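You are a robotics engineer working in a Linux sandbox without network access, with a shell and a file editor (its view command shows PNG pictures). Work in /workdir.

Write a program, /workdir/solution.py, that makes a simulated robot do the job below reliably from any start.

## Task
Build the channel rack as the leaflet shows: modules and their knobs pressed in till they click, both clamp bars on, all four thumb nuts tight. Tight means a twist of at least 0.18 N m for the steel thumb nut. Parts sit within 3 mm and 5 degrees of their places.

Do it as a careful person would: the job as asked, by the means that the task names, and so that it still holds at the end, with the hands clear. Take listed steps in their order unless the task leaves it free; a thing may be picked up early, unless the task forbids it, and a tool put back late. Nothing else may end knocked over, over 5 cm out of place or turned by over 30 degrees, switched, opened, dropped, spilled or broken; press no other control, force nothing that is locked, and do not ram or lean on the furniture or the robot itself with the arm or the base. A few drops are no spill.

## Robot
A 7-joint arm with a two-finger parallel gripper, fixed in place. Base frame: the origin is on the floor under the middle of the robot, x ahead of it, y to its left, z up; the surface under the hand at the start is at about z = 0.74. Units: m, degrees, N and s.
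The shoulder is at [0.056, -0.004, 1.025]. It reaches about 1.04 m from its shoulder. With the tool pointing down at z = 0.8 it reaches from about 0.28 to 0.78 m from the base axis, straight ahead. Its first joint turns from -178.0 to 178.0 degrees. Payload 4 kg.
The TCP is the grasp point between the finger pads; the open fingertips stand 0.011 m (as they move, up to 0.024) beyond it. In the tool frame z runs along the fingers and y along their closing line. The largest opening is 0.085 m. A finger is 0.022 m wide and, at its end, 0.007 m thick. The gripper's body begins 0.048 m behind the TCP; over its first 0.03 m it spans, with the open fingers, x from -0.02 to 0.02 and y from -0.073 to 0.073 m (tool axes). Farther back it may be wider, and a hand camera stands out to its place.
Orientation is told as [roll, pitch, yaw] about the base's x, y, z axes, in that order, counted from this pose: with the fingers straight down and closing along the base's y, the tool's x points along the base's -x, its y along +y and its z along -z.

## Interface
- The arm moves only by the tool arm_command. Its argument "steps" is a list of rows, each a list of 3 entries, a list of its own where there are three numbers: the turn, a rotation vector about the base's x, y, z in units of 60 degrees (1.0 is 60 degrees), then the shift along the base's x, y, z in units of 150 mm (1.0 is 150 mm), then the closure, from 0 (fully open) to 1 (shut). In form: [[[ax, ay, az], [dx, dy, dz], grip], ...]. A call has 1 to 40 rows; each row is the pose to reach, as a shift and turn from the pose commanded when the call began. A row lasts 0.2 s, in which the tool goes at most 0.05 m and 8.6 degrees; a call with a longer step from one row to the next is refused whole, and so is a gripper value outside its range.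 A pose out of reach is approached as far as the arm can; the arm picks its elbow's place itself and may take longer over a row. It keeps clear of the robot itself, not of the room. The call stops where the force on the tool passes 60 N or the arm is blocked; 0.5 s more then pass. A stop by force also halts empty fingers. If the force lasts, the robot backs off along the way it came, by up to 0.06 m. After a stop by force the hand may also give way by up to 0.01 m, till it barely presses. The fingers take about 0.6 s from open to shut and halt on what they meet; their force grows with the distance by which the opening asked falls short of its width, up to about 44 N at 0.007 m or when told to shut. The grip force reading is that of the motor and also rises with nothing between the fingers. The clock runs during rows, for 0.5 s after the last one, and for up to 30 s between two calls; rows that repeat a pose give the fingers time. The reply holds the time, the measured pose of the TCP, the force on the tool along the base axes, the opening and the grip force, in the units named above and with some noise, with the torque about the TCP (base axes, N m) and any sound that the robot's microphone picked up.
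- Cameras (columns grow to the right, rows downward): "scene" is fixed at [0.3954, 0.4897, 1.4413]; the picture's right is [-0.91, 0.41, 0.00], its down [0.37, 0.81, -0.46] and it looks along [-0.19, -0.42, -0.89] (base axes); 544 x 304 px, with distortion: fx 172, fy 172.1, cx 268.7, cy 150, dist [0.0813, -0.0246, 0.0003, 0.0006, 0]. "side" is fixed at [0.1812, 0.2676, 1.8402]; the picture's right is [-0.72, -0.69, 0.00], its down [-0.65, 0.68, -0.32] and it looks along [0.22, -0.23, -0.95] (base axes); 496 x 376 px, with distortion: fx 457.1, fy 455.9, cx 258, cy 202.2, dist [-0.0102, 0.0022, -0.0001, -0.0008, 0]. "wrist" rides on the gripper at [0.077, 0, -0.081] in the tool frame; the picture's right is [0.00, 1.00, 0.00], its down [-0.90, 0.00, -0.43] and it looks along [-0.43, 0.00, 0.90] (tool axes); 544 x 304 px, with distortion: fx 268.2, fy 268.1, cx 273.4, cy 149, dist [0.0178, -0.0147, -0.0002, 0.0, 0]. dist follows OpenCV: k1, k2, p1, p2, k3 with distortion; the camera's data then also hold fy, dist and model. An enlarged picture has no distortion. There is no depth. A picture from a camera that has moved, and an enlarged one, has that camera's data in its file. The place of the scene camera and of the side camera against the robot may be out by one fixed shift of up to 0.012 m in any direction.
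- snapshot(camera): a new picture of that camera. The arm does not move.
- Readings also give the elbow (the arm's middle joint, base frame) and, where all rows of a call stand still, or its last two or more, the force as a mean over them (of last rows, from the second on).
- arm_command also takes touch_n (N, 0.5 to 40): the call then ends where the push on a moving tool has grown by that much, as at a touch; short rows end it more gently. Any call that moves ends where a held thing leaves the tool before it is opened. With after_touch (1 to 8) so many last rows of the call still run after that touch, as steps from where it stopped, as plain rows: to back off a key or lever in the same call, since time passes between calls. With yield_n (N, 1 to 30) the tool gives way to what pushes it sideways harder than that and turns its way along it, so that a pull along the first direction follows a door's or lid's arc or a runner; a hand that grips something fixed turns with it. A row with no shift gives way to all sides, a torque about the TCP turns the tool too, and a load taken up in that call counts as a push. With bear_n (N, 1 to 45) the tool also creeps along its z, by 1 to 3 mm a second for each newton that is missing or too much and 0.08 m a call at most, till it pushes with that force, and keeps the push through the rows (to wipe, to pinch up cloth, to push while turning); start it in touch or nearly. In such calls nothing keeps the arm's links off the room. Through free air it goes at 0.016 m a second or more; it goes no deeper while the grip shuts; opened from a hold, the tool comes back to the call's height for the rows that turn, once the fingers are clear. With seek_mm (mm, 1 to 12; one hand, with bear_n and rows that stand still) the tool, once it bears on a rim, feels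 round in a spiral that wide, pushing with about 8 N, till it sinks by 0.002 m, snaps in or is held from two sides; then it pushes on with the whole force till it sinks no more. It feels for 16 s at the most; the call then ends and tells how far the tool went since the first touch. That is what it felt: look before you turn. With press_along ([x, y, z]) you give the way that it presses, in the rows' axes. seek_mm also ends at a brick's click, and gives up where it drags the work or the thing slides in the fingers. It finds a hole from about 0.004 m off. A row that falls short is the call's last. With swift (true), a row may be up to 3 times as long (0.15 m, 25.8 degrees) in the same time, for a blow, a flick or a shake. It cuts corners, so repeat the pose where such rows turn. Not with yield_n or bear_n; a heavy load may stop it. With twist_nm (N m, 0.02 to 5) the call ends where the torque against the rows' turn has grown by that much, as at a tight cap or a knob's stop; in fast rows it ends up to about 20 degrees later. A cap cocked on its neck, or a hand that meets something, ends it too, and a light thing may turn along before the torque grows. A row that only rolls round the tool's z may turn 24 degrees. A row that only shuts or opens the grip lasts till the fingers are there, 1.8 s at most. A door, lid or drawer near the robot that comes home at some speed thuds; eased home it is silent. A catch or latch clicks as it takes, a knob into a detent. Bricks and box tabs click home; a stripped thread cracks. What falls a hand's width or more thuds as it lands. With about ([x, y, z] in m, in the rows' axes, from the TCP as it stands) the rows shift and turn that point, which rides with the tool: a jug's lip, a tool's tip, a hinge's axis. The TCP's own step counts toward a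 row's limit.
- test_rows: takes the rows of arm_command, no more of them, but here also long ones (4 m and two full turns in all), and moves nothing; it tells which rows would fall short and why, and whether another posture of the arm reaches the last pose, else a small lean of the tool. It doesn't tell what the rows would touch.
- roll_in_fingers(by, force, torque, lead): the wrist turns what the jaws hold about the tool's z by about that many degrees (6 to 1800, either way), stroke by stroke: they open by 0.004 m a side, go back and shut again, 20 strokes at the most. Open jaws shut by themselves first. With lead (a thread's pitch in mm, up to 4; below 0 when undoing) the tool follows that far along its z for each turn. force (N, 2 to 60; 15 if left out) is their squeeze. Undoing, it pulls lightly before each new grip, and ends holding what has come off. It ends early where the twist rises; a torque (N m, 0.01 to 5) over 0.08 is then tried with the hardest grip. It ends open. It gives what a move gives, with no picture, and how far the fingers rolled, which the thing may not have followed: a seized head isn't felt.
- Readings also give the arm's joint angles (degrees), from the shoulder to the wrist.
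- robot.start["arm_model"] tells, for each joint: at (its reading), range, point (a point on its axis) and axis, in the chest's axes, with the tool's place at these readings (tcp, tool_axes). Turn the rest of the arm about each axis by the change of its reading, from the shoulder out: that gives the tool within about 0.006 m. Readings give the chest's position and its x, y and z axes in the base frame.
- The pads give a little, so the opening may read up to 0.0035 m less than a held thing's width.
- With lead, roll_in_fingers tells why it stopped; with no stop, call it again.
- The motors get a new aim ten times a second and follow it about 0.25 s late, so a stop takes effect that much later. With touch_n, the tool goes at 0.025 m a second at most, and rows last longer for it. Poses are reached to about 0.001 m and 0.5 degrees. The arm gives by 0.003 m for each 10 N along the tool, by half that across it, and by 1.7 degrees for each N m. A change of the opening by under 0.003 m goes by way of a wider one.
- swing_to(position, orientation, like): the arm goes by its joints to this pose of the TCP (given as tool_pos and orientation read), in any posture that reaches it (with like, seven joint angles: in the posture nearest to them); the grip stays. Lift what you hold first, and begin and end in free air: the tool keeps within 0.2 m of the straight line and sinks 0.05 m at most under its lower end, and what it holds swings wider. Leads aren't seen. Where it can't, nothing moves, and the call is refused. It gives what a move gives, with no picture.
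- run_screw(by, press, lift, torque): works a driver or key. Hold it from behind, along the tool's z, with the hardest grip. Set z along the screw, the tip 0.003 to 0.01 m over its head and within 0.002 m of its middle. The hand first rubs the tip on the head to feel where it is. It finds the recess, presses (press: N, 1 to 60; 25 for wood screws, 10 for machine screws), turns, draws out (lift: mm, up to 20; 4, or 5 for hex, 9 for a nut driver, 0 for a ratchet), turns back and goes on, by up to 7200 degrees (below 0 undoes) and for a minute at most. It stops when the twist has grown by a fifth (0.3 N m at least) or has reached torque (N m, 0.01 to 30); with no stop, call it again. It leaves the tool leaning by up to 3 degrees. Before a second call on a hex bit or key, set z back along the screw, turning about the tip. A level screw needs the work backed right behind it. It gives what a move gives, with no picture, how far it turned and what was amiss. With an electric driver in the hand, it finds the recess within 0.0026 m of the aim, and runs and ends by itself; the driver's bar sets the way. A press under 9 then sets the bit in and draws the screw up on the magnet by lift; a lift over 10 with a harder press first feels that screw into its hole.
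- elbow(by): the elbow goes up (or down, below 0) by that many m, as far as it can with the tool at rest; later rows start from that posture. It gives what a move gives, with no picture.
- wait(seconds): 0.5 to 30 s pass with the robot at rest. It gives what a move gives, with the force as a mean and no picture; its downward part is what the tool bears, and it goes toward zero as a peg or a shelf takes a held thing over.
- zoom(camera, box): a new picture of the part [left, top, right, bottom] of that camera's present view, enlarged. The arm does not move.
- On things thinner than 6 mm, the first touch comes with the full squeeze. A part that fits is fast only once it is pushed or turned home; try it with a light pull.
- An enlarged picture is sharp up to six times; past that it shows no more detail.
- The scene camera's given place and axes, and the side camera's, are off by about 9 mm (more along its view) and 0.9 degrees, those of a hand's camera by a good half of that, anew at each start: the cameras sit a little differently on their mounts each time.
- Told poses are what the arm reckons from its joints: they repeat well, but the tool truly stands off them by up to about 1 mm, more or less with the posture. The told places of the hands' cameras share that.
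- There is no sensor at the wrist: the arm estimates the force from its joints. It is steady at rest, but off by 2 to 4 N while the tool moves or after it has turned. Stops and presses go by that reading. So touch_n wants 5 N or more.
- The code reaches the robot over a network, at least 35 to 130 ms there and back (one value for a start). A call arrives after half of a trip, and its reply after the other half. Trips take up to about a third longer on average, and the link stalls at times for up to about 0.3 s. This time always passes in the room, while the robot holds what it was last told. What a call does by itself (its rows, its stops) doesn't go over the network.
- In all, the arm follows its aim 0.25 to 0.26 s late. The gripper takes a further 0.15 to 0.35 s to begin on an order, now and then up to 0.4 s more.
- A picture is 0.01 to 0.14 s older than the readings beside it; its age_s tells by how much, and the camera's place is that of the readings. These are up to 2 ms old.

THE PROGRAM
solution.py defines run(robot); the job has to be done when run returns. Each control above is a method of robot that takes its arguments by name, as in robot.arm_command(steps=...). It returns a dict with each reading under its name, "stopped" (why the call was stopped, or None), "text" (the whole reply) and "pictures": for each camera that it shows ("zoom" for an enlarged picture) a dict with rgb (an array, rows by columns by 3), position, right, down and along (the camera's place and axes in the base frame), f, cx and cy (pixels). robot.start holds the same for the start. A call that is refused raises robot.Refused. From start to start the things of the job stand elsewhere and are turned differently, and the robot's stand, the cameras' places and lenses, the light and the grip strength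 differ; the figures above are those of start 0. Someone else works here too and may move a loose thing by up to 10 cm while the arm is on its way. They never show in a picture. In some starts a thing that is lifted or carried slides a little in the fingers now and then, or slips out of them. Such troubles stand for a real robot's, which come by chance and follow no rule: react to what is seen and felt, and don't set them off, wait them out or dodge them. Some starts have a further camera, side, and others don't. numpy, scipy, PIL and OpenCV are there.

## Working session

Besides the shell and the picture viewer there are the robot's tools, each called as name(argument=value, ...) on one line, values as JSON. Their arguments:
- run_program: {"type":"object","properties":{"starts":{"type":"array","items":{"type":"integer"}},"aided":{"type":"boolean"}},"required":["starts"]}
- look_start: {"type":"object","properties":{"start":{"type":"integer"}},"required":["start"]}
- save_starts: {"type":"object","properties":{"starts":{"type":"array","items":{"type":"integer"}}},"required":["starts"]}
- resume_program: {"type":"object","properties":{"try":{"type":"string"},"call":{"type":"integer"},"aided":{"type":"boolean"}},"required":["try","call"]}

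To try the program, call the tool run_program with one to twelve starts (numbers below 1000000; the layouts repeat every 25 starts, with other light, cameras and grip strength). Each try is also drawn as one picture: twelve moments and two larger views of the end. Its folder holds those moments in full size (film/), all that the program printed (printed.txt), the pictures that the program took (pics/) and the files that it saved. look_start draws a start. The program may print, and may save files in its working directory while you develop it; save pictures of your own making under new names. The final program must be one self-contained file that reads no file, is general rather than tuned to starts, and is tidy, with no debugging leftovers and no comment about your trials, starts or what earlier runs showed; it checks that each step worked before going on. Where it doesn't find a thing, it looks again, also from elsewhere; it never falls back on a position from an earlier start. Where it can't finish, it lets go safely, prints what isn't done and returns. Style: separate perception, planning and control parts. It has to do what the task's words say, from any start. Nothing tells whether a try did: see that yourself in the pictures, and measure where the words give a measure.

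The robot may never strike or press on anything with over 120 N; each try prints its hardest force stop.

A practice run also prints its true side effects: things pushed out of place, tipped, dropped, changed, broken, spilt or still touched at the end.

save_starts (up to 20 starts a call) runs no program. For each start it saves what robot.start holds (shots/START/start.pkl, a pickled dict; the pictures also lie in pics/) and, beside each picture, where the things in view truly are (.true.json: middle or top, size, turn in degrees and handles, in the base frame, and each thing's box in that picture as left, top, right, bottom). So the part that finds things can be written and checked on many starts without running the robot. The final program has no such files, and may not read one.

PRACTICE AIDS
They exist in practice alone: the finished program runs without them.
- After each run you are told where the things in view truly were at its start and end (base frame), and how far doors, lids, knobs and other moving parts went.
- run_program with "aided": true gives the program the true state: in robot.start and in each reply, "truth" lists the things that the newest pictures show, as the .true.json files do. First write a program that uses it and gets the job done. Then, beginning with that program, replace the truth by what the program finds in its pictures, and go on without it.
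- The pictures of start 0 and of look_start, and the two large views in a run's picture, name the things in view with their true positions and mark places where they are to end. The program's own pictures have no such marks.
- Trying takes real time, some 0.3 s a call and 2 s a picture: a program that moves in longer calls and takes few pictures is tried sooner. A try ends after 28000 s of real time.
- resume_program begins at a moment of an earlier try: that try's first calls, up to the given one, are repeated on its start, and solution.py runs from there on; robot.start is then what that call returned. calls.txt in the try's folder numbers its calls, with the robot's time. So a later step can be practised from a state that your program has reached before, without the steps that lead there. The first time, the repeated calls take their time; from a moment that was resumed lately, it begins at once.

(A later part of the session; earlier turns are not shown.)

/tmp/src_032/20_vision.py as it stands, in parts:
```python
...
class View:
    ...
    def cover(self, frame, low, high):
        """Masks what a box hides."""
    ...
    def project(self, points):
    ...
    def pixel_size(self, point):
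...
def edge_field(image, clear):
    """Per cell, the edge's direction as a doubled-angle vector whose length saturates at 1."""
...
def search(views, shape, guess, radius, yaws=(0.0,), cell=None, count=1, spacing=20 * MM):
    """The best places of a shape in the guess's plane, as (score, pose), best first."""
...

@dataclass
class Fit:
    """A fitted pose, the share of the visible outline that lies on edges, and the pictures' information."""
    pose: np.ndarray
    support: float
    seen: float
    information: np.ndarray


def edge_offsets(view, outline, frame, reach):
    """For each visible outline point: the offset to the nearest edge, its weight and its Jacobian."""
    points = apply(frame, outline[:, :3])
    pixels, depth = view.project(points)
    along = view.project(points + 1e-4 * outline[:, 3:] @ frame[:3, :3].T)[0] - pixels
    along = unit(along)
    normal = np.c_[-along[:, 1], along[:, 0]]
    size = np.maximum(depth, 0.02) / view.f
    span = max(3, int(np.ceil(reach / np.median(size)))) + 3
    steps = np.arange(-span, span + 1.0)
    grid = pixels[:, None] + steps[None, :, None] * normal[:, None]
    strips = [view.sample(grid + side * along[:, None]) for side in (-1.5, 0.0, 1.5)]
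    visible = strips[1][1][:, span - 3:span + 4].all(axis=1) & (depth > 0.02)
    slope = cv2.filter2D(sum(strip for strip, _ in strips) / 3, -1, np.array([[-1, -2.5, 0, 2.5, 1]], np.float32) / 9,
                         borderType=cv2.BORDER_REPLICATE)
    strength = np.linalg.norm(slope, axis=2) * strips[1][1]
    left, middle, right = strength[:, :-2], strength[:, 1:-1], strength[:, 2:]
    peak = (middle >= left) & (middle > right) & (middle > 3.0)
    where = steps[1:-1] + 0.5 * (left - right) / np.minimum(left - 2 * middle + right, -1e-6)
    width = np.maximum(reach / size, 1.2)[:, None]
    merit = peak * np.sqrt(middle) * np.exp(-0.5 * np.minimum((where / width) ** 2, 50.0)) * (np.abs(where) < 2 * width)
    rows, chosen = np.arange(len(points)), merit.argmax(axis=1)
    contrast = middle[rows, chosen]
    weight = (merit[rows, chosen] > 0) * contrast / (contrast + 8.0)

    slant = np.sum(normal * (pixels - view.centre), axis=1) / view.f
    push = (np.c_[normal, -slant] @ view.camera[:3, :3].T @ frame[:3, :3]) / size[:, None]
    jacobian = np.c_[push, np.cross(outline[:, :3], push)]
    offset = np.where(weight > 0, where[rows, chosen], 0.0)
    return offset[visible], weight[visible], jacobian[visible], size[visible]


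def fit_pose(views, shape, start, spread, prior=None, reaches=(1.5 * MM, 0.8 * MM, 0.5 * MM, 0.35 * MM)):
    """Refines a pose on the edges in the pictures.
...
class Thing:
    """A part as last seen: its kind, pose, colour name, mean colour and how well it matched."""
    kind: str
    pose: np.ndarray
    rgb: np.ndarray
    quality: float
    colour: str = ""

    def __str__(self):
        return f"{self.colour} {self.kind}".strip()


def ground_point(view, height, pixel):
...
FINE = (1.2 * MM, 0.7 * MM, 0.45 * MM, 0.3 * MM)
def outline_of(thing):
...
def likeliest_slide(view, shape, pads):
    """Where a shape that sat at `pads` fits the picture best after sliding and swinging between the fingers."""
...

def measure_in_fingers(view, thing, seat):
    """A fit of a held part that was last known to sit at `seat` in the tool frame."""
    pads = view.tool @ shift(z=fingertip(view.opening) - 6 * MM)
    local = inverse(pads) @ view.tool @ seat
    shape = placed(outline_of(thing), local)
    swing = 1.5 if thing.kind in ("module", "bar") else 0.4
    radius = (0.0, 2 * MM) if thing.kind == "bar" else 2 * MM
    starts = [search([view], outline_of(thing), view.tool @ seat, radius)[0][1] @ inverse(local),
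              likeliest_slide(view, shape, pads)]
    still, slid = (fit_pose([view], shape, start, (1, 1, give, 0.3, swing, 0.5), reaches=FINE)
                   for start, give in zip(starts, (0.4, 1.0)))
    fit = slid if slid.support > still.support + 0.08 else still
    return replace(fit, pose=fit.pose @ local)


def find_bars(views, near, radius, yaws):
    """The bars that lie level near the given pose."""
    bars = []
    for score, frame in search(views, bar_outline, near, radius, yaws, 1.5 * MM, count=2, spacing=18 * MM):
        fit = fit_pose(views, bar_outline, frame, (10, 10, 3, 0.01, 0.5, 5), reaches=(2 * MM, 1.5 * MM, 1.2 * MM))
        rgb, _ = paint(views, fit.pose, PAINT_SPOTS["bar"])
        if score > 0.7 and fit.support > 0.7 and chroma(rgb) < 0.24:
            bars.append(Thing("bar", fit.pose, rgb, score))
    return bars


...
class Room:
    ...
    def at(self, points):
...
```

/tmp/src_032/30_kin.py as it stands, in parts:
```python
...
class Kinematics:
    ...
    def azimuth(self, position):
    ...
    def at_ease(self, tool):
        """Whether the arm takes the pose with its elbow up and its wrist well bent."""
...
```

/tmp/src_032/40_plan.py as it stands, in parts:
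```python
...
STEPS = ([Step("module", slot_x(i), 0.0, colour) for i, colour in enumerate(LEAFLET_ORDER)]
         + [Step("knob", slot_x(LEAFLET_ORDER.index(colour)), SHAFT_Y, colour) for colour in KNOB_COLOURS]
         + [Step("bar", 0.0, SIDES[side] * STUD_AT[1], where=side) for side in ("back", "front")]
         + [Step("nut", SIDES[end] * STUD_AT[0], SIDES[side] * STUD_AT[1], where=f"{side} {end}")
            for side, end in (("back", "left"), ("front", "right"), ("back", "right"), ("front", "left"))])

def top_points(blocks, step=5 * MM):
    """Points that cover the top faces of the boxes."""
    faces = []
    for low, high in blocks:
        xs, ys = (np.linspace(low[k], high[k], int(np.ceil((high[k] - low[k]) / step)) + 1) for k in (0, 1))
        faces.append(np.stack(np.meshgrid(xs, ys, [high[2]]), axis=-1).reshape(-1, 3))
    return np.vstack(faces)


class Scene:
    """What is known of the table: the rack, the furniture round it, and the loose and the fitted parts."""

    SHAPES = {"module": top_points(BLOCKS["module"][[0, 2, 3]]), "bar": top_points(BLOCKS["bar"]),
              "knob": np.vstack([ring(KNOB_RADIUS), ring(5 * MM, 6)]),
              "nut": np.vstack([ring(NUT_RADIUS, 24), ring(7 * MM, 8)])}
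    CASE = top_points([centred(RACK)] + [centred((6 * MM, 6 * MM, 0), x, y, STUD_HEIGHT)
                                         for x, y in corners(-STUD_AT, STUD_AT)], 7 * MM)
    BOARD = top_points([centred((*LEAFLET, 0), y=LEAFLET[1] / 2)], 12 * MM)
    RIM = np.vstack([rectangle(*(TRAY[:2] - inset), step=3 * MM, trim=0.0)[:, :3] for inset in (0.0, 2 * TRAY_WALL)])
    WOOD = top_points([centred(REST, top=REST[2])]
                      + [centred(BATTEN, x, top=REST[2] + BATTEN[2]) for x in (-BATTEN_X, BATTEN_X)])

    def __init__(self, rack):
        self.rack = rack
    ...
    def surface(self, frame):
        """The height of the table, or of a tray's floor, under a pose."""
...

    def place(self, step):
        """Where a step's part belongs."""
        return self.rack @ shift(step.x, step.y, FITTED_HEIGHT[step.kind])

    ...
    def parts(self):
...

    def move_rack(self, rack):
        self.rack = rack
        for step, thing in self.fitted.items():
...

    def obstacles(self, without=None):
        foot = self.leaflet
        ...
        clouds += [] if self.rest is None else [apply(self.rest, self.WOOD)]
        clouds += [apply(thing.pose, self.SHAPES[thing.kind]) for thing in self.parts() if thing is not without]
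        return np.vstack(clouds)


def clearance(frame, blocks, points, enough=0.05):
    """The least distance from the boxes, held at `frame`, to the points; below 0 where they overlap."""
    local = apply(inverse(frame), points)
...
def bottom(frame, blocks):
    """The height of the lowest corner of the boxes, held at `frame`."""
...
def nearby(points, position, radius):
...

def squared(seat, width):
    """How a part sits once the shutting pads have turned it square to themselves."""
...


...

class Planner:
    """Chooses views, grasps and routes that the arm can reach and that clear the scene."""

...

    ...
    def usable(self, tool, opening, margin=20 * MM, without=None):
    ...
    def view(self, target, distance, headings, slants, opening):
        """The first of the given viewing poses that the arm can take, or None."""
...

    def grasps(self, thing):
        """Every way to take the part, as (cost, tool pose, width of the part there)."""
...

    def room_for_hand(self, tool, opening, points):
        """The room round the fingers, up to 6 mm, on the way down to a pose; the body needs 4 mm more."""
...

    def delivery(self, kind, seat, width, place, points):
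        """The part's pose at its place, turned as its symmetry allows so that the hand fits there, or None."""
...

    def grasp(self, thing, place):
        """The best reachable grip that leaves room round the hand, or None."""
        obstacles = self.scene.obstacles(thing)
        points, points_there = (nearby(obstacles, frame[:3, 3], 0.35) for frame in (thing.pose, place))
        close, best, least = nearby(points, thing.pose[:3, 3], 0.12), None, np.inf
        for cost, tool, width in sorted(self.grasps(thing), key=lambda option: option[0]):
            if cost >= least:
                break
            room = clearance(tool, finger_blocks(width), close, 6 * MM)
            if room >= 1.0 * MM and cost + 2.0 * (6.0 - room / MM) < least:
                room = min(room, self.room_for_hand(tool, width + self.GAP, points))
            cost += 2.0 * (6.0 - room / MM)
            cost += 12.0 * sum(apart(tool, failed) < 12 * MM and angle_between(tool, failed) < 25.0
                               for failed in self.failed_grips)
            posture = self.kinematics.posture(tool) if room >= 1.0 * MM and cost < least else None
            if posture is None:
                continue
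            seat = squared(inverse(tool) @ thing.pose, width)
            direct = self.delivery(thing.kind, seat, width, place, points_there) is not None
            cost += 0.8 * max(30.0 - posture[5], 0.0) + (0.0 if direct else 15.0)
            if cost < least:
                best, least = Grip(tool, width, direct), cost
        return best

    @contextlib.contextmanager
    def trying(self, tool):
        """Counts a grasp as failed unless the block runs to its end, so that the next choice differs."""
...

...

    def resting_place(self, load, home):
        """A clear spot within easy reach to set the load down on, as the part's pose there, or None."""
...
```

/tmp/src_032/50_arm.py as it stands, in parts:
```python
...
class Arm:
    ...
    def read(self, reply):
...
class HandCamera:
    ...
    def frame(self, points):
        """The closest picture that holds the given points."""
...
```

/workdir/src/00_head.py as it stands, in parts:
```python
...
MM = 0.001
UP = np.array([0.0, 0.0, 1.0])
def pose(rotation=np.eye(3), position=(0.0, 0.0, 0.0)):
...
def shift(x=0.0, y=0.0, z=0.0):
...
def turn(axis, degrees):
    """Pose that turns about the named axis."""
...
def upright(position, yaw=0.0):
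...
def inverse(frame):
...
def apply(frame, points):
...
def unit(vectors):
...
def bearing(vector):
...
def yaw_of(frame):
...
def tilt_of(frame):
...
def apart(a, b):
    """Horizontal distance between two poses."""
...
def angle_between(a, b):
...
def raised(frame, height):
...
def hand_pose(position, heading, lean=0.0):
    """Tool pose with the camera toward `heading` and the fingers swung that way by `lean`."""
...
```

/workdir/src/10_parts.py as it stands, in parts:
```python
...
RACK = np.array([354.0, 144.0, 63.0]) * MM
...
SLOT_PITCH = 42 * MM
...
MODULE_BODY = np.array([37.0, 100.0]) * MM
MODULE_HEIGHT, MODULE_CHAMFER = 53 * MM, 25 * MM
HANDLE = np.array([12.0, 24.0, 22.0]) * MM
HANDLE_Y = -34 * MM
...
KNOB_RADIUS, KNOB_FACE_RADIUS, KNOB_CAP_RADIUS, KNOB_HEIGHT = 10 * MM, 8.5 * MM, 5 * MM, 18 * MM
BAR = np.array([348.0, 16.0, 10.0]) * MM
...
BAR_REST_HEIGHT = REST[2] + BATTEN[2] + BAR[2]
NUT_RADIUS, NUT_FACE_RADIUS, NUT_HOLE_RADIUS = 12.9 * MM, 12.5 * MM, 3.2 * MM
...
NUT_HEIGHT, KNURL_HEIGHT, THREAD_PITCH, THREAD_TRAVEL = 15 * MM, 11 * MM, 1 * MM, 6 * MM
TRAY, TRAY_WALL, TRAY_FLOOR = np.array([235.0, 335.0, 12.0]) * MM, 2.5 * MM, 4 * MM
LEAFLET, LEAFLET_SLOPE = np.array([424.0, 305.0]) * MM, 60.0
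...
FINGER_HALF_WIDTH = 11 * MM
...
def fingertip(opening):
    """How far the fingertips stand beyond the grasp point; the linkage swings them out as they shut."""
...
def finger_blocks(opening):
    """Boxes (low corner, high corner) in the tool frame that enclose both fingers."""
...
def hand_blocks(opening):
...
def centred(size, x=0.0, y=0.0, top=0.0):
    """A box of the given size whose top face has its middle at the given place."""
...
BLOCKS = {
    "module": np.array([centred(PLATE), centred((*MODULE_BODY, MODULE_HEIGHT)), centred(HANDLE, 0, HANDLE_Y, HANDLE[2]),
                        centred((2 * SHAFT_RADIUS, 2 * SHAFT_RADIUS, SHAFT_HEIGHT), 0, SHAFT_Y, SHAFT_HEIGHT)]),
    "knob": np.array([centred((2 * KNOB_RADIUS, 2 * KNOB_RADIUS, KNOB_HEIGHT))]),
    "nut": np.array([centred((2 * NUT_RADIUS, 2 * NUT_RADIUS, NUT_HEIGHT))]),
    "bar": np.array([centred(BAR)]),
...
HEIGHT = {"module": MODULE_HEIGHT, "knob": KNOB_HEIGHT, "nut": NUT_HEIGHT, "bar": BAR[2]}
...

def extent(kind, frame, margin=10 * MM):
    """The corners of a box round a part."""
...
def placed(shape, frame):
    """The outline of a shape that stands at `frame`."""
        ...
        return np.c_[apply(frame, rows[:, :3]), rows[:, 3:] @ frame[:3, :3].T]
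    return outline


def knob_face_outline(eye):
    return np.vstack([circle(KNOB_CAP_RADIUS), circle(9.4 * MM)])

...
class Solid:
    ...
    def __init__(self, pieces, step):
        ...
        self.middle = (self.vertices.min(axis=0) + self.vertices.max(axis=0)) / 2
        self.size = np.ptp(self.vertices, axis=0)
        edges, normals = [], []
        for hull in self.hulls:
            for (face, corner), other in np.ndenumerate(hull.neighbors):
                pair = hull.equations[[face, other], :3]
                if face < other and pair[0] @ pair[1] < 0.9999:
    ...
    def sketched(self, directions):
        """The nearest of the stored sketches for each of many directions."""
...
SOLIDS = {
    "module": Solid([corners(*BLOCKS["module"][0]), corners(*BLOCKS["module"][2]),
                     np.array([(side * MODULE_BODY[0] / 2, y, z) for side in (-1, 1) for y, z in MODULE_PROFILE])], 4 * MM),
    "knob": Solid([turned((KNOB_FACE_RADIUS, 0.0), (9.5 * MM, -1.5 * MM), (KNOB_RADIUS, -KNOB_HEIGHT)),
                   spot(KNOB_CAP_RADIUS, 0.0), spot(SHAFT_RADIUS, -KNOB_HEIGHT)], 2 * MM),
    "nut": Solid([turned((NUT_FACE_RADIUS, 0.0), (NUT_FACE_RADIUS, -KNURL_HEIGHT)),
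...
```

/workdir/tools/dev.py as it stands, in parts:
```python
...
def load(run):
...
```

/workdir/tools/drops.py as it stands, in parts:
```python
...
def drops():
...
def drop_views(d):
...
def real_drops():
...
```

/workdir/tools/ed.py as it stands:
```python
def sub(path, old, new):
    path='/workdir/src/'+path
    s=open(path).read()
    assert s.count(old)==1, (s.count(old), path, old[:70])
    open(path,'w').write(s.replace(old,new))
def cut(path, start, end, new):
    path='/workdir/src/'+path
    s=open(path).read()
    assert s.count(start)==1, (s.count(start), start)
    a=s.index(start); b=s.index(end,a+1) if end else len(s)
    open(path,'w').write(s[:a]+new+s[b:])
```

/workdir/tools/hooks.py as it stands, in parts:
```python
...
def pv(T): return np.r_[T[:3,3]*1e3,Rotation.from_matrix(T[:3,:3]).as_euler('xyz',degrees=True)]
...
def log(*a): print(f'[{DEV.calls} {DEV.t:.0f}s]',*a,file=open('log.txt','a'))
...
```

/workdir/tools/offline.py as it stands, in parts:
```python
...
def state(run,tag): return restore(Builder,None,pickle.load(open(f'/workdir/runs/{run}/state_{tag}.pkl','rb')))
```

```bash
cd /workdir && cp -r src /tmp/src_pre_fallen && cat > src/25_fallen.py <<'EOF'


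# ---- Finding a part that lies any way up ---------------------------------------------


def contrasted(rgb):
    """A picture in which dark edges and changes of tint count as much as bright edges."""
    light = np.log(np.maximum(rgb, 0.0) + 20.0)
    grey = light.mean(axis=2, keepdims=True)
    return 50.0 * (grey + 2.5 * cv2.GaussianBlur(light - grey, (0, 0), 0.8))


def foreground(rgb, window):
    """How much each pixel stands out from the surfaces round it, other than by a shadow (0 to 1)."""
    shrink = min(1.0, 15.0 / window)
    small = cv2.resize(rgb, None, fx=shrink, fy=shrink, interpolation=cv2.INTER_AREA).astype(np.uint8)
    grounds = np.pad(cv2.medianBlur(small, 15), ((6, 6), (6, 6), (0, 0)), mode="edge")
    light, least = cv2.GaussianBlur(rgb, (0, 0), 1.0), np.ones(rgb.shape[:2], np.float32)
    for row, column in itertools.product((0, 6, 12), repeat=2):
        ground = grounds[row:row + small.shape[0], column:column + small.shape[1]]
        change = np.log((light + 12.0) / (cv2.resize(ground, rgb.shape[1::-1], interpolation=cv2.INTER_NEAREST) + 12.0))
        grey = change.mean(axis=2)
        tint = np.linalg.norm(change - grey[..., None], axis=2)
        least = np.minimum(least, np.max([tint / 0.1 - 0.4, grey / 0.25 - 0.4, -grey / 0.3 - 1.0], axis=0))
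    return np.maximum(least, 0.0)


class Relief:
    """The height of what is known to stand on the table, for each spot of it."""

    CELL, HALF = 2 * MM, 600

    def __init__(self, table, points):
        self.table = table
        self.heights = np.full((2 * self.HALF + 1,) * 2, table, np.float32)
        np.maximum.at(self.heights, self.cells(points), points[:, 2])
        self.heights = cv2.morphologyEx(self.heights, cv2.MORPH_CLOSE, np.ones((9, 9), np.uint8))

    def cells(self, points):
        cells = np.clip(points[..., :2] / self.CELL + (self.HALF + 0.5), 0, 2 * self.HALF).astype(int)
        return cells[..., 0], cells[..., 1]

    def depth(self, points):
        """How far the points lie under the surface."""
        return self.heights[self.cells(points)] - points[..., 2]

    def hides(self, points, eye):
        rays = (eye - points) / np.maximum(eye[2] - points[:, 2:], 0.1)
        return np.any([self.depth(points + rise * MM * rays) > 0.0 for rise in (15, 30, 45, 60)], axis=0)

    def scatter(self, middle, radius, count, chance):
        """Random spots on the surface round a point, the denser the nearer."""
        angles, spans = chance.uniform(0.0, 2 * np.pi, count), radius * chance.random(count) ** 0.6
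        spots = np.c_[middle[0] + spans * np.cos(angles), middle[1] + spans * np.sin(angles)]
        return np.c_[spots, self.heights[self.cells(spots)]]


class EdgeMap:
    """A view's edges and foreground, blurred, for scoring many poses of a solid at once."""

    def __init__(self, view, solid, relief, blur):
        self.view, self.solid, self.relief = view, solid, relief
        pixel = view.pixel_size(ground_point(view, relief.table, np.array(view.clear.shape[::-1]) / 2))
        cell = max(pixel, blur / 3, 0.4 * MM)
        scale = pixel / cell
        self.f, self.centre = np.float32(view.f * scale), ((view.centre + 0.5) * scale - 0.5).astype(np.float32)
        rgb = cv2.resize(view.rgb, None, fx=scale, fy=scale, interpolation=cv2.INTER_AREA)
        clear = cv2.resize(view.clear, None, fx=scale, fy=scale, interpolation=cv2.INTER_NEAREST)
        edges = cv2.GaussianBlur(edge_field(contrasted(rgb), clear), (0, 0), blur / cell) * np.hypot(1.0, 0.9 * blur / cell)
        edges /= np.maximum(np.linalg.norm(edges, axis=2, keepdims=True), 1.0)
        self.edges = np.dstack([edges, clear]).astype(np.float32)
        body = foreground(rgb, 3.5 * np.median(solid.size) / cell) * clear
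        self.body = cv2.GaussianBlur(body.astype(np.float32), (0, 0), 0.6 * blur / cell)

    def shows(self, middles):
        pixels = self.view.project(middles)[0]
        inside = np.all((pixels > 0) & (pixels < self.view.clear.shape[::-1]), axis=1)
        return inside & ~self.relief.hides(middles, self.view.eye)

    def tally(self, rotations, middles):
        """For each pose: how well the picture bears it out, and how much of the outline is in view."""
        eye, camera = self.view.eye, self.view.camera[:3, :3]
        sketches = self.solid.sketched(np.einsum("nji,nj->ni", rotations, eye - middles))
        to_camera = (rotations.transpose(0, 2, 1) @ camera).astype(np.float32)
        points, along, inside, outside = np.moveaxis(sketches @ to_camera[:, None], 1, 0)
        centres = ((middles - eye) @ camera).astype(np.float32)[:, None]

        def rays(spokes):
            spots = centres + spokes
            return spots[..., :2] / np.maximum(spots[..., 2:], 0.02)

        def sample(image, where):
            return cv2.remap(image, where * self.f + self.centre, None, cv2.INTER_LINEAR)

        outline = rays(points)
        dx, dy = np.moveaxis(along[..., :2] - outline * along[..., 2:], 2, 0)
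        met = sample(self.edges, outline)
        edges = (met[..., 0] * (dy * dy - dx * dx) - 2 * met[..., 1] * dx * dy) / (dx * dx + dy * dy + 1e-9)
        body = sample(self.body, rays(inside)) - sample(self.body, rays(outside))
        return np.stack([0.6 * edges + 0.4 * body, met[..., 2]]).mean(axis=2)


def score_poses(maps, rotations, middles):
    """How well all views bear each pose out, less a penalty for lying inside what else is there."""
    solid, relief = maps[0].solid, maps[0].relief
    tallies, sunk = np.zeros((2, len(middles))), np.zeros(len(middles))
    for part in np.array_split(np.arange(len(middles)), len(middles) // 4000 + 1):
        sunk[part] = relief.depth(middles[part, None] + solid.core @ rotations[part].transpose(0, 2, 1)).max(axis=1)
        for edges in maps:
            shown = part[edges.shows(middles[part])]
            if len(shown):
                tallies[:, shown] += edges.tally(rotations[shown], middles[shown])
    return tallies[0] / (tallies[1] + 0.6) - 0.3 * np.clip(sunk / (6 * MM), 0.0, 1.0)


def tumble(solid, spots, chance):
    """Random poses, as rotations and middles, in which the solid lies on or a little over the given spots."""
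    count, hull = len(spots), ConvexHull(solid.vertices)
    a, b, c = np.moveaxis(solid.vertices[hull.simplices], 1, 0)
    areas = np.linalg.norm(np.cross(b - a, c - a), axis=1)
    wobble = chance.choice([0.03, 0.12, 1.0], (count, 1), p=[0.45, 0.4, 0.15]) * chance.normal(size=(count, 3))
    down = unit(hull.equations[chance.choice(len(areas), count, p=areas / areas.sum()), :3] + wobble)
    ahead = unit(np.cross(down, chance.normal(size=(count, 3))))
    lift = chance.exponential(chance.choice([0.01, 0.05, 0.2], count, p=[0.5, 0.35, 0.15]) * min(solid.size.max(), 0.13))
    height = (down @ (solid.vertices - solid.middle).T).max(axis=1) + lift
    return np.stack([ahead, np.cross(ahead, down), -down], axis=1), spots + height[:, None] * UP


def fittest(scores, rotations, middles, count, spacing):
    """The best poses, with no more than one for each cell of places and attitudes."""
    order = np.argsort(-scores)[:40 * count]
    cells = np.round(np.c_[middles[order] / spacing, rotations[order, 2] * 1.5]).astype(int)
    order = order[np.sort(np.unique(cells, axis=0, return_index=True)[1])[:count]]
    return scores[order], rotations[order], middles[order]


def find_tumbled(views, solid, relief, middle, radius):
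    """Poses round a point that explain the views best, bred from random ones, as (score, pose), best first."""
    chance, brood = np.random.default_rng(0), 12
    blur = np.clip(np.median(solid.size) / 14, 2 * MM, 5 * MM)
    levers = np.sqrt(np.sum(solid.size ** 2) - solid.size ** 2) / 2.5
    rotations, middles = tumble(solid, relief.scatter(middle, radius, int(1e6 * radius), chance), chance)
    for share, count in ((1.0, 800), (0.6, 250), (0.35, 100), (0.2, 50)):
        maps = [EdgeMap(view, solid, relief, share * blur) for view in views]
        scores, rotations, middles = fittest(score_poses(maps, rotations, middles), rotations, middles, count, 3 * blur)
        for stride in share * blur * np.array([2.0, 1.5, 1.0, 1.0, 0.7, 0.5]):
            size = (len(scores), brood, 6)
            steps = stride * chance.normal(size=size) * (chance.random(size) < 0.5)
            turns = Rotation.from_rotvec((steps[..., 3:] / levers).reshape(-1, 3)).as_matrix()
            tried = (np.repeat(rotations, brood, axis=0) @ turns,
                     (middles[:, None] + steps[..., :3] @ rotations.transpose(0, 2, 1)).reshape(-1, 3))
            gains = score_poses(maps, *tried).reshape(-1, brood)
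            better = gains.max(axis=1) > scores
            chosen = (brood * np.arange(len(scores)) + gains.argmax(axis=1))[better]
            scores[better], rotations[better], middles[better] = gains.ravel()[chosen], tried[0][chosen], tried[1][chosen]
    return sorted(((float(score), pose(rotation, middle - rotation @ solid.middle))
                   for score, rotation, middle in zip(scores, rotations, middles)), key=lambda found: -found[0])
EOF
python3 - <<'EOF'
exec(open('/workdir/tools/ed.py').read())
sub('10_parts.py','''        self.size = np.ptp(self.vertices, axis=0)
''','''        self.size = np.ptp(self.vertices, axis=0)
        inside = fill([(self.middle - self.size / 2 + 3 * MM, self.middle + self.size / 2 - 3 * MM)], self.size / 5)
        depths = [(inside @ hull.equations[:, :3].T + hull.equations[:, 3]).max(axis=1) for hull in self.hulls]
        self.core = inside[np.min(depths, axis=0) < -2 * MM][::3] - self.middle
''')
sub('10_parts.py','''def extent(kind''','''def fill(blocks, step=5 * MM):
    """Points that fill the boxes."""
    counts = [np.ceil(np.subtract(high, low) / step).astype(int) + 1 for low, high in blocks]
    return np.vstack([list(itertools.product(*map(np.linspace, low, high, count)))
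                      for (low, high), count in zip(blocks, counts)])


def top_points(blocks, step=5 * MM):
    """Points that cover the top faces of the boxes."""
    return fill([((*low[:2], high[2]), high) for low, high in blocks], step)


def extent(kind''')
sub('10_parts.py','''    return outline



class Solid''','''    return outline


class Solid''')
cut('40_plan.py','def top_points','class Scene','')
sub('40_plan.py','''    WOOD =''','''    FLOOR = top_points([centred(TRAY, top=TRAY_FLOOR - TRAY[2])], 12 * MM)
    WOOD =''')
cut('40_plan.py','    def move_rack','    def obstacles','')
sub('40_plan.py','''        clouds += [apply(thing.pose, self.SHAPES[thing.kind]) for thing in self.parts() if thing is not without]
        return np.vstack(clouds)
''','''        clouds += [apply(thing.pose, self.SHAPES[thing.kind]) for thing in self.parts() if thing is not without]
        return np.vstack(clouds)

    def relief(self):
        return Relief(self.table, np.vstack([self.obstacles()] + [apply(tray, self.FLOOR) for tray in self.trays]))
''')
EOF
cat > /tmp/t5.py <<'EOF'
exec(open('/workdir/tools/drops.py').read())
print({k:len(s.core) for k,s in SOLIDS.items()})
D=drops()+real_drops(); ims=[]; rng=np.random.default_rng(0)
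for i in map(int,sys.argv[1:]):
    d=D[i]; w=state(d['run'],d['tag']); sc=w.scene; V=drop_views(d); kind=d['step'].kind; S=SOLIDS[kind]
    if d['tag']=='survey':
        done=STEPS[:STEPS.index(d['step'])]
        for st in done:
            th=min((t for t in sc.loose if (t.kind,t.colour)==(st.kind,st.colour)),key=lambda t:apart(t.pose,sc.place(st))); sc.loose.remove(th); th.pose=sc.place(st); sc.fitted[st]=th
        sc.loose.remove(min((t for t in sc.loose if (t.kind,t.colour)==(kind,d['step'].colour)),key=lambda t:np.linalg.norm(t.pose[:3,3]-d['spot'])))
    for v in V:
        if sc.leaflet is not None: v.cover(sc.leaflet,*centred((*LEAFLET,0),y=LEAFLET[1]/2))
    t0=time.time(); F=find_tumbled(V,S,sc.relief(),d['spot'],0.22); t=d['truth']
    K=[]
    for s,T in F:
        if all(np.linalg.norm(apply(T,S.middle)-apply(U,S.middle))>.02 for _,U in K): K.append((s,T))
    print(i,d['step'],round(time.time()-t0),'tilt',t and t.get('tilt'),'|',' | '.join(f'{s:.2f} t{tilt_of(T):.0f} '+(f'e{np.linalg.norm(apply(T,S.middle)-t["centre"])*1e3:.0f}' if t else f'd{np.linalg.norm(T[:2,3]-d["spot"][:2])*1e3:.0f}') for s,T in K[:4]),flush=True)
    pickle.dump(K,open(f'/tmp/fall_{i}.pkl','wb'))
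EOF
export OMP_NUM_THREADS=1 OPENBLAS_NUM_THREADS=1; (python3 /tmp/t5.py $(seq 0 2 34) > /tmp/o1 2>&1 & python3 /tmp/t5.py $(seq 1 2 34) > /tmp/o2 2>&1; wait); cat /tmp/o1 /tmp/o2 | sort -n
```

```text
0 white module 13 tilt 7 | 0.64 t10 e3 | 0.48 t163 e185 | 0.47 t171 e162 | 0.45 t46 e188
{'module': 22, 'knob': 25, 'nut': 13, 'bar': 40}
{'module': 22, 'knob': 25, 'nut': 13, 'bar': 40}
1 red module 13 tilt 81 | 0.69 t83 e2 | 0.61 t9 e134 | 0.44 t37 e284 | 0.43 t152 e22
2 yellow module 12 tilt 0 | 0.66 t83 e83 | 0.63 t7 e4 | 0.57 t8 e68 | 0.45 t47 e195
3 blue module 12 tilt 84 | 0.47 t138 e297 | 0.43 t156 e87 | 0.42 t12 e357 | 0.41 t108 e31
4 red knob 13 tilt 0 | 0.75 t5 e4 | 0.64 t2 e168 | 0.52 t143 e168 | 0.47 t2 e140
5 yellow knob 13 tilt 99 | 0.76 t3 e122 | 0.67 t1 e199 | 0.65 t4 e203 | 0.52 t30 e155
6 blue knob 13 tilt 0 | 0.81 t3 e3 | 0.76 t7 e54 | 0.52 t3 e116 | 0.50 t40 e120
7 purple knob 12 tilt 88 | 0.43 t111 e100 | 0.39 t91 e114 | 0.39 t91 e96 | 0.37 t112 e187
8 front right nut 13 tilt None | 0.62 t24 d175 | 0.62 t179 d140 | 0.57 t168 d155
9 back bar 13 tilt 0 | 0.77 t177 e4 | 0.74 t2 e28 | 0.73 t2 e32 | 0.71 t178 e56
10 white module 12 tilt 0 | 0.69 t7 e4 | 0.60 t169 e26 | 0.47 t39 e232 | 0.46 t161 e32
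11 red module 12 tilt 87 | 0.72 t87 e3 | 0.61 t9 e82 | 0.49 t157 e33 | 0.46 t40 e223
12 yellow module 13 tilt 0 | 0.70 t87 e114 | 0.59 t11 e9 | 0.51 t156 e97 | 0.46 t9 e25
13 blue module 12 tilt 78 | 0.60 t80 e2 | 0.49 t17 e149 | 0.47 t24 e185 | 0.47 t150 e71
14 red knob 13 tilt 13 | 0.59 t83 e106 | 0.57 t174 e255 | 0.50 t7 e188 | 0.50 t139 e182
15 yellow knob 12 tilt 0 | 0.75 t2 e3 | 0.52 t178 e125 | 0.49 t136 e196 | 0.49 t103 e76
16 orange knob 13 tilt 0 | 0.74 t175 e168 | 0.68 t1 e2 | 0.50 t89 e224
17 front right nut 14 tilt None | 0.78 t8 d25 | 0.72 t173 d107 | 0.69 t178 d65 | 0.60 t4 d101
18 back right nut 13 tilt None | 0.80 t14 d73 | 0.78 t6 d21 | 0.69 t178 d66 | 0.54 t176 d167
19 back bar 13 tilt 6 | 0.49 t159 e243 | 0.48 t10 e14 | 0.47 t160 e43 | 0.46 t22 e224
20 white module 12 tilt 0 | 0.70 t4 e3 | 0.63 t154 e230 | 0.62 t140 e223 | 0.56 t19 e221
21 red module 12 tilt 49 | 0.64 t48 e3 | 0.62 t3 e124 | 0.62 t143 e110 | 0.61 t158 e112
22 blue module 12 tilt 87 | 0.61 t162 e219 | 0.56 t166 e145 | 0.55 t85 e2 | 0.52 t7 e171
23 red knob 13 tilt 88 | 0.67 t6 e1044 | 0.53 t0 e1063 | 0.50 t56 e1071 | 0.48 t38 e1093
24 yellow knob 13 tilt 0 | 0.59 t2 e771 | 0.51 t34 e803 | 0.49 t167 e763 | 0.48 t100 e826
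25 orange knob 13 tilt 88 | 0.75 t78 e3 | 0.71 t170 e282 | 0.48 t30 e55 | 0.46 t101 e101
26 purple knob 12 tilt 88 | 0.54 t39 e153 | 0.50 t58 e164 | 0.44 t143 e146
27 back left nut 12 tilt None | 0.79 t6 d7 | 0.69 t6 d89 | 0.61 t22 d106 | 0.59 t26 d51
28 front right nut 13 tilt None | 0.70 t10 d16 | 0.68 t3 d88 | 0.68 t21 d9 | 0.59 t20 d105
29 back right nut 12 tilt None | 0.74 t9 d6 | 0.72 t19 d30 | 0.61 t20 d87 | 0.59 t11 d92
30 front left nut 11 tilt None | 0.43 t100 d131 | 0.40 t106 d140 | 0.40 t86 d154 | 0.40 t63 d101
31 front left nut 13 tilt None | 0.48 t63 d215 | 0.47 t63 d227 | 0.45 t86 d2 | 0.40 t90 d2
32 front right nut 12 tilt None | 0.53 t73 d60 | 0.50 t168 d105 | 0.47 t166 d126 | 0.46 t55 d175
33 back bar 12 tilt None | 0.63 t21 e20 | 0.63 t21 e86 | 0.60 t160 e37 | 0.60 t21 e63
34 red module 12 tilt None | 0.81 t5 d20 | 0.73 t170 d19 | 0.66 t163 d151 | 0.64 t163 d181
```

```bash
cd /workdir && python3 - <<'EOF'
exec(open('/workdir/tools/ed.py').read())
# ---- perception
sub('20_vision.py','''    """A part as last seen: its kind, pose, colour name, mean colour and how well it matched."""
    kind: str
    pose: np.ndarray
    rgb: np.ndarray
    quality: float
    colour: str = ""
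''','''    """A part as last seen: its kind, pose, mean colour, how well it matched and the name of its colour.

    A fallen part does not stand as loose parts of its kind do.
    """
    kind: str
    pose: np.ndarray
    rgb: np.ndarray
    quality: float
    colour: str = ""
    fallen: bool = False
''')
cut('20_vision.py','def measure_in_fingers','def find_bars','''def measure_in_fingers(view, thing, seat):
    """A fit of a held part that was last known to sit at `seat` in the tool frame.

    Of a bar only the long edges show, and they don't tell how it has slid.
    """
    pads = view.tool @ shift(z=fingertip(view.opening) - 6 * MM)
    local = inverse(pads) @ view.tool @ seat
    shape = placed(outline_of(thing), local)
    swing = 1.5 if thing.kind in ("module", "bar") else 0.4
    _, start = search([view], outline_of(thing), view.tool @ seat, (0.0, 2 * MM) if thing.kind == "bar" else 2 * MM)[0]
    fit = fit_pose([view], shape, start @ inverse(local), (1, 1, 0.4, 0.3, swing, 0.5), reaches=FINE)
    if thing.kind != "bar":
        slid = fit_pose([view], shape, likeliest_slide(view, shape, pads), (1, 1, 1, 0.3, swing, 0.5), reaches=FINE)
        fit = slid if slid.support > fit.support + 0.08 else fit
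    return replace(fit, pose=fit.pose @ local)


''')
sub('25_fallen.py','''    height = (down @ (solid.vertices - solid.middle).T).max(axis=1) + lift
''','''    height = functools.reduce(np.maximum, (down @ vertex for vertex in solid.vertices - solid.middle)) + lift
''')
sub('25_fallen.py','int(1e6 * radius)','int(8e5 * radius)')
# ---- planning
sub('40_plan.py','''    def place(self, step):''','''    def stands(self, kind, frame):
        """Whether a part at this pose stands as loose parts do: a bar on its rest, the others on the table or a tray."""
        if kind == "bar":
            return tilt_of(frame) < 1.5 and abs(frame[2, 3] - self.table - BAR_REST_HEIGHT) < 3 * MM
        return tilt_of(frame) < 12.0 and abs(frame[2, 3] - self.standing(kind, frame)[2, 3]) < 5 * MM

    def place(self, step):''')
sub('40_plan.py','''        clouds += [apply(thing.pose, self.SHAPES[thing.kind]) for thing in self.parts() if thing is not without]
''','''        clouds += [apply(thing.pose, (self.BULKS if thing.fallen else self.SHAPES)[thing.kind])
                   for thing in self.parts() if thing is not without]
''')
sub('40_plan.py','''    CASE = top_points''','''    BULKS = {kind: fill(blocks) for kind, blocks in BLOCKS.items()}
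    CASE = top_points''')
cut('40_plan.py','def squared','class Planner','''@dataclass
class Grip:
    """A planned grasp: the tool's pose, and the part's seat and width between the shut pads.

    A direct grip lets the part be fitted without a new grasp.
    """
    tool: np.ndarray
    seat: np.ndarray
    width: float
    direct: bool = False


def standing_grasps(thing, azimuth):
    """Every way to take a standing part, as (cost, grip)."""
    if thing.kind == "module":
        ways = [(cost, thing.pose, shift(0.0, HANDLE_Y, 3 * MM) @ turn("z", heading), HANDLE[0 if heading % 180 else 1])
                for cost, heading in ((0.0, 90), (8.0, -90), (6.0, 0), (6.0, 180))]
    elif thing.kind == "bar":
        foot = shift(z=1.5 * MM - BAR[2])
        ways = [(abs(x) / (4 * MM) + abs(roll) / 2, thing.pose @ foot @ turn("x", roll) @ inverse(foot),
                 foot @ shift(x, 0.0, abs(roll) * 0.15 * MM) @ turn("z", heading), BAR[1])
                for x in (0.0, -SLOT_PITCH / 2, SLOT_PITCH / 2) for heading in (0, 180) for roll in range(-12, 13, 6)]
    else:
        depths, width = ((13.0, 8.0), 2 * KNOB_RADIUS) if thing.kind == "knob" else ((11.0, 5.0), 2 * NUT_RADIUS)
        ways = [(abs(heading) / 60 + abs(x) + 1.5 * (depths[0] - depth), upright(thing.pose[:3, 3], azimuth),
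                 turn("z", heading) @ shift(x * MM, 0.0, -depth * MM), width)
                for heading in range(-150, 151, 10) for x in (0.0, -3.0, 3.0, -5.0, 5.0) for depth in depths]
    for (cost, part, pinch, width), lean in itertools.product(ways, range(-45, 46, 5)):
        corner = np.clip(lean / 20, -1, 1) * 6 * MM
        lift = (FINGER_HALF_WIDTH - abs(corner)) * abs(np.sin(np.radians(lean)))
        hand = pinch @ hand_pose((0.0, 0.0, lift), 0.0, lean) @ shift(corner, 0.0, -fingertip(width))
        yield cost + abs(lean) / (3 if lean > 0 else 2), Grip(part @ hand, inverse(hand), width)


def pinches(thing):
    """Where the pads can hold a part however it lies, as (cost, middle, closing line, width) in its own frame."""
    x, y, z = np.eye(3)
    if thing.kind == "module":
        handle = (0.0, HANDLE_Y, 13 * MM)
        return ([(0.0, handle, x, HANDLE[0]), (0.0, handle, y, HANDLE[1])]
                + [(4.0, MM * np.array([0, along, down]), x, MODULE_BODY[0])
                   for along, down in ((-35, -20), (-35, -38), (0, -20), (0, -38), (30, -20))]
                + [(4.0, (side * 8 * MM, -3 * MM, -MODULE_HEIGHT / 2), z, MODULE_HEIGHT) for side in (-1, 1)])
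    if thing.kind == "bar":
        return [(abs(along) / (6 * MM), (along, 0.0, -BAR[2] / 2), line, width)
                for along in np.arange(-63.0, 64.0, 10.5) * MM for line, width in ((y, BAR[1]), (z, BAR[2]))]
    width, middle = (2 * KNOB_RADIUS, -KNOB_HEIGHT / 2) if thing.kind == "knob" else (2 * NUT_RADIUS, -KNURL_HEIGHT / 2)
    level = bearing(thing.pose[2, :2]) + 90.0
    return ([(0.0, middle * z, turn("z", level + angle)[:3, 0], width) for angle in range(0, 180, 20)]
            + [(0.0, -HEIGHT[thing.kind] / 2 * z, z, HEIGHT[thing.kind])])


SETTING_LEANS = range(-30, 61, 10)
SETTING_HANDS = [(abs(lean) / 20 + abs(roll) / 10, roll, turn("x", roll) @ hand_pose((0.0, 0.0, 0.0), 0.0, lean))
                 for lean in SETTING_LEANS for roll in (0, 45, -45)]


def best_stance(kind, seat):
    """The most upright attitude in which a hand that heads along x can set down a part with this seat."""
    hands = [(cost + max(tilt_of(hand @ seat), 6.0), hand) for cost, roll, hand in SETTING_HANDS if kind == "bar" or not roll]
    return pose((min(hands, key=lambda option: option[0])[1] @ seat)[:3, :3])


def fallen_grasps(thing, floor):
    """Every way to take a fallen part with the pads about level, as (cost, grip). Those that right it cost least."""
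    bulk = apply(thing.pose, Scene.BULKS[thing.kind]) if thing.kind in ("module", "bar") else np.zeros((0, 3))
    for (cost, middle, line, width), side, lean in itertools.product(pinches(thing), (1, -1), SETTING_LEANS):
        across = side * thing.pose[:3, :3] @ line
        if abs(across[2]) > 0.4:
            continue
        pinch = upright(apply(thing.pose, middle), bearing(across) - 90.0) @ turn("x", np.degrees(np.arcsin(across[2])))
        hand = hand_pose((0.0, 0.0, 0.0), 0.0, lean)
        tilt = tilt_of(best_stance(thing.kind, inverse(pinch @ hand) @ thing.pose))
        cost += 0.4 * max(tilt - 8.0, 0.0) + abs(lean) / 12 + 10.0 * abs(across[2])
        rolls = (0, 12, -12) if thing.kind == "bar" else (0,)
        for roll, depth, x in itertools.product(rolls, (8.0, 5.0, 2.0), (0.0, -5.0, 5.0)):
            reach = hand @ shift(x * MM, 0.0, depth * MM - fingertip(width))
            tool = pinch @ turn("x", roll) @ reach
            if (bottom(tool, finger_blocks(width)) > floor + 0.5 * MM
                    and clearance(pinch @ reach, hand_blocks(width + 3 * MM), bulk, 2 * MM) > 1.0 * MM):
                yield cost + abs(roll) / 3 + 0.8 * (8.0 - depth) + 0.3 * abs(x), Grip(tool, inverse(pinch @ reach) @ thing.pose, width)


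''')
cut('40_plan.py','    def grasps(self, thing)','    def room_for_hand','')
cut('40_plan.py','    def grasp(self, thing, place)','    @contextlib','''    def grasp(self, thing, place):
        """The best reachable grip that leaves room round the hand, or None."""
        obstacles = self.scene.obstacles(thing)
        points, points_there = (nearby(obstacles, frame[:3, 3], 0.35) for frame in (thing.pose, place))
        close, best, least = nearby(points, thing.pose[:3, 3], 0.12), None, np.inf
        options = (fallen_grasps(thing, self.scene.surface(thing.pose)) if thing.fallen
                   else standing_grasps(thing, self.kinematics.azimuth(thing.pose[:3, 3])))
        for cost, grip in sorted(options, key=lambda option: option[0]):
            if cost >= least:
                break
            room = clearance(grip.tool, finger_blocks(grip.width), close, 6 * MM)
            if room >= 1.0 * MM and cost + 2.0 * (6.0 - room / MM) < least:
                room = min(room, self.room_for_hand(grip.tool, grip.width + self.GAP, points))
            cost += 2.0 * (6.0 - room / MM)
            cost += 12.0 * sum(apart(grip.tool, failed) < 12 * MM and angle_between(grip.tool, failed) < 25.0
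                               for failed in self.failed_grips)
            posture = self.kinematics.posture(grip.tool) if room >= 1.0 * MM and cost < least else None
            if posture is None:
                continue
            grip.direct = not thing.fallen and self.delivery(thing.kind, grip.seat, grip.width, place, points_there) is not None
            cost += 0.8 * max(30.0 - posture[5], 0.0) + (0.0 if grip.direct else 15.0)
            if cost < least:
                best, least = grip, cost
        return best

''')
cut('40_plan.py','    def resting_place',None,'''    def free_places(self, load):
        """Poses of the load, as upright as the hand can hold it, on surfaces that were seen empty, as (cost, pose)."""
        thing, scene = load.thing, self.scene
        stance = best_stance(thing.kind, load.seat) if thing.fallen else turn("z", -yaw_of(inverse(load.seat)))
        stance = raised(stance, -apply(stance, SOLIDS[thing.kind].vertices)[:, 2].min())
        if thing.kind == "bar":
            for y, way in itertools.product((-BAR_REST_Y, BAR_REST_Y), (0.0, 180.0)) if scene.rest is not None else ():
                yield 0.0, scene.rest @ upright((0.0, y, BAR_REST_HEIGHT - BAR[2]), way - yaw_of(stance)) @ stance
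            return
        spine, radius = ([(0, y, 0) for y in (-0.04, 0, 0.04)], 0.03) if thing.kind == "module" else ([(0, 0, 0)], 0.022)
        twists = (0.0, 45.0, -45.0, 90.0, -90.0) if thing.kind == "module" or thing.fallen else (0.0,)
        for x, y in itertools.product(np.arange(-0.48, 0.481, 0.015), np.arange(-0.2, 0.121, 0.015)):
            spot = apply(scene.rack, (x, y, TRAY_FLOOR - RACK[2]))
            reach = np.linalg.norm(spot[:2] - self.kinematics.column)
            for twist in twists if 0.38 < reach < 0.66 else ():
                place = upright(spot, self.kinematics.azimuth(spot) + twist) @ stance
                if scene.room.at(apply(place, spine)).min() > radius + 8 * MM * thing.fallen:
                    yield apart(place, thing.pose) + abs(twist) / 900 + max(reach - 0.58, 0.0) * 3, place

    def resting_place(self, load, home):
        """A clear place within easy reach to set the load down, as the part's pose there, or None."""
        thing, points = load.thing, self.scene.obstacles(load.thing)
        if thing.kind == "bar":
            points = points[points[:, 2] > self.scene.table + BAR_REST_HEIGHT - BAR[2] + MM]
        for _, place in sorted(self.free_places(load), key=lambda option: option[0]):
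            tool, standing = place @ inverse(load.seat), upright(place[:3, 3], yaw_of(place))
            if clearance(standing, BLOCKS[thing.kind] + [[0, 0, -1], [0, 0, 1]], points) < (9 if thing.kind == "bar" else 18) * MM:
                continue
            if thing.kind == "bar":
                if self.room_for_hand(tool, load.width + 9 * MM, points) > MM and self.kinematics.posture(tool) is not None:
                    return place
            elif (self.usable(tool, load.width + 20 * MM, 12 * MM, thing) and self.kinematics.at_ease(raised(tool, self.HOVER / 2))
                  and self.room_for_hand(tool, load.width + 9 * MM, points) > MM):
                grip = self.grasp(replace(thing, pose=self.scene.standing(thing.kind, place), fallen=False) if False else thing, home)
                if grip is not None and grip.direct:
                    return place
        return None
''')
EOF
python3 - <<'EOF'
exec(open('/workdir/tools/offline.py').read())
for r in ('032_start113','032_start115','032_start120','032_start122'):
    w=state(r,'survey'); sc=w.scene
    print([pv(inverse(sc.rest)@t.pose)[[0,1,2,5]] for t in sc.loose if t.kind=='bar'], pv(inverse(sc.rack)@sc.rest))
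EOF
```

```text
[array([-0.02, 24.99, 25.29, -0.  ]), array([  0.02, -24.99,  25.24,  -0.  ])] [  16.   -152.6   -63.      0.      0.      0.67]
[array([-0.01, 24.99, 24.58,  0.  ]), array([  0.01, -24.99,  24.68,  -0.01])] [ -30.23 -145.6   -63.      0.      0.     -0.51]
[array([-0.05, 24.99, 24.2 , -0.  ]), array([  0.05, -24.99,  24.26,  -0.  ])] [   8.13 -203.69  -63.      0.      0.      5.99]
[array([ 0.03, 24.99, 24.76, -0.  ]), array([ -0.03, -24.99,  24.92,  -0.  ])] [   8.7  -163.73  -63.      0.      0.      3.  ]
```

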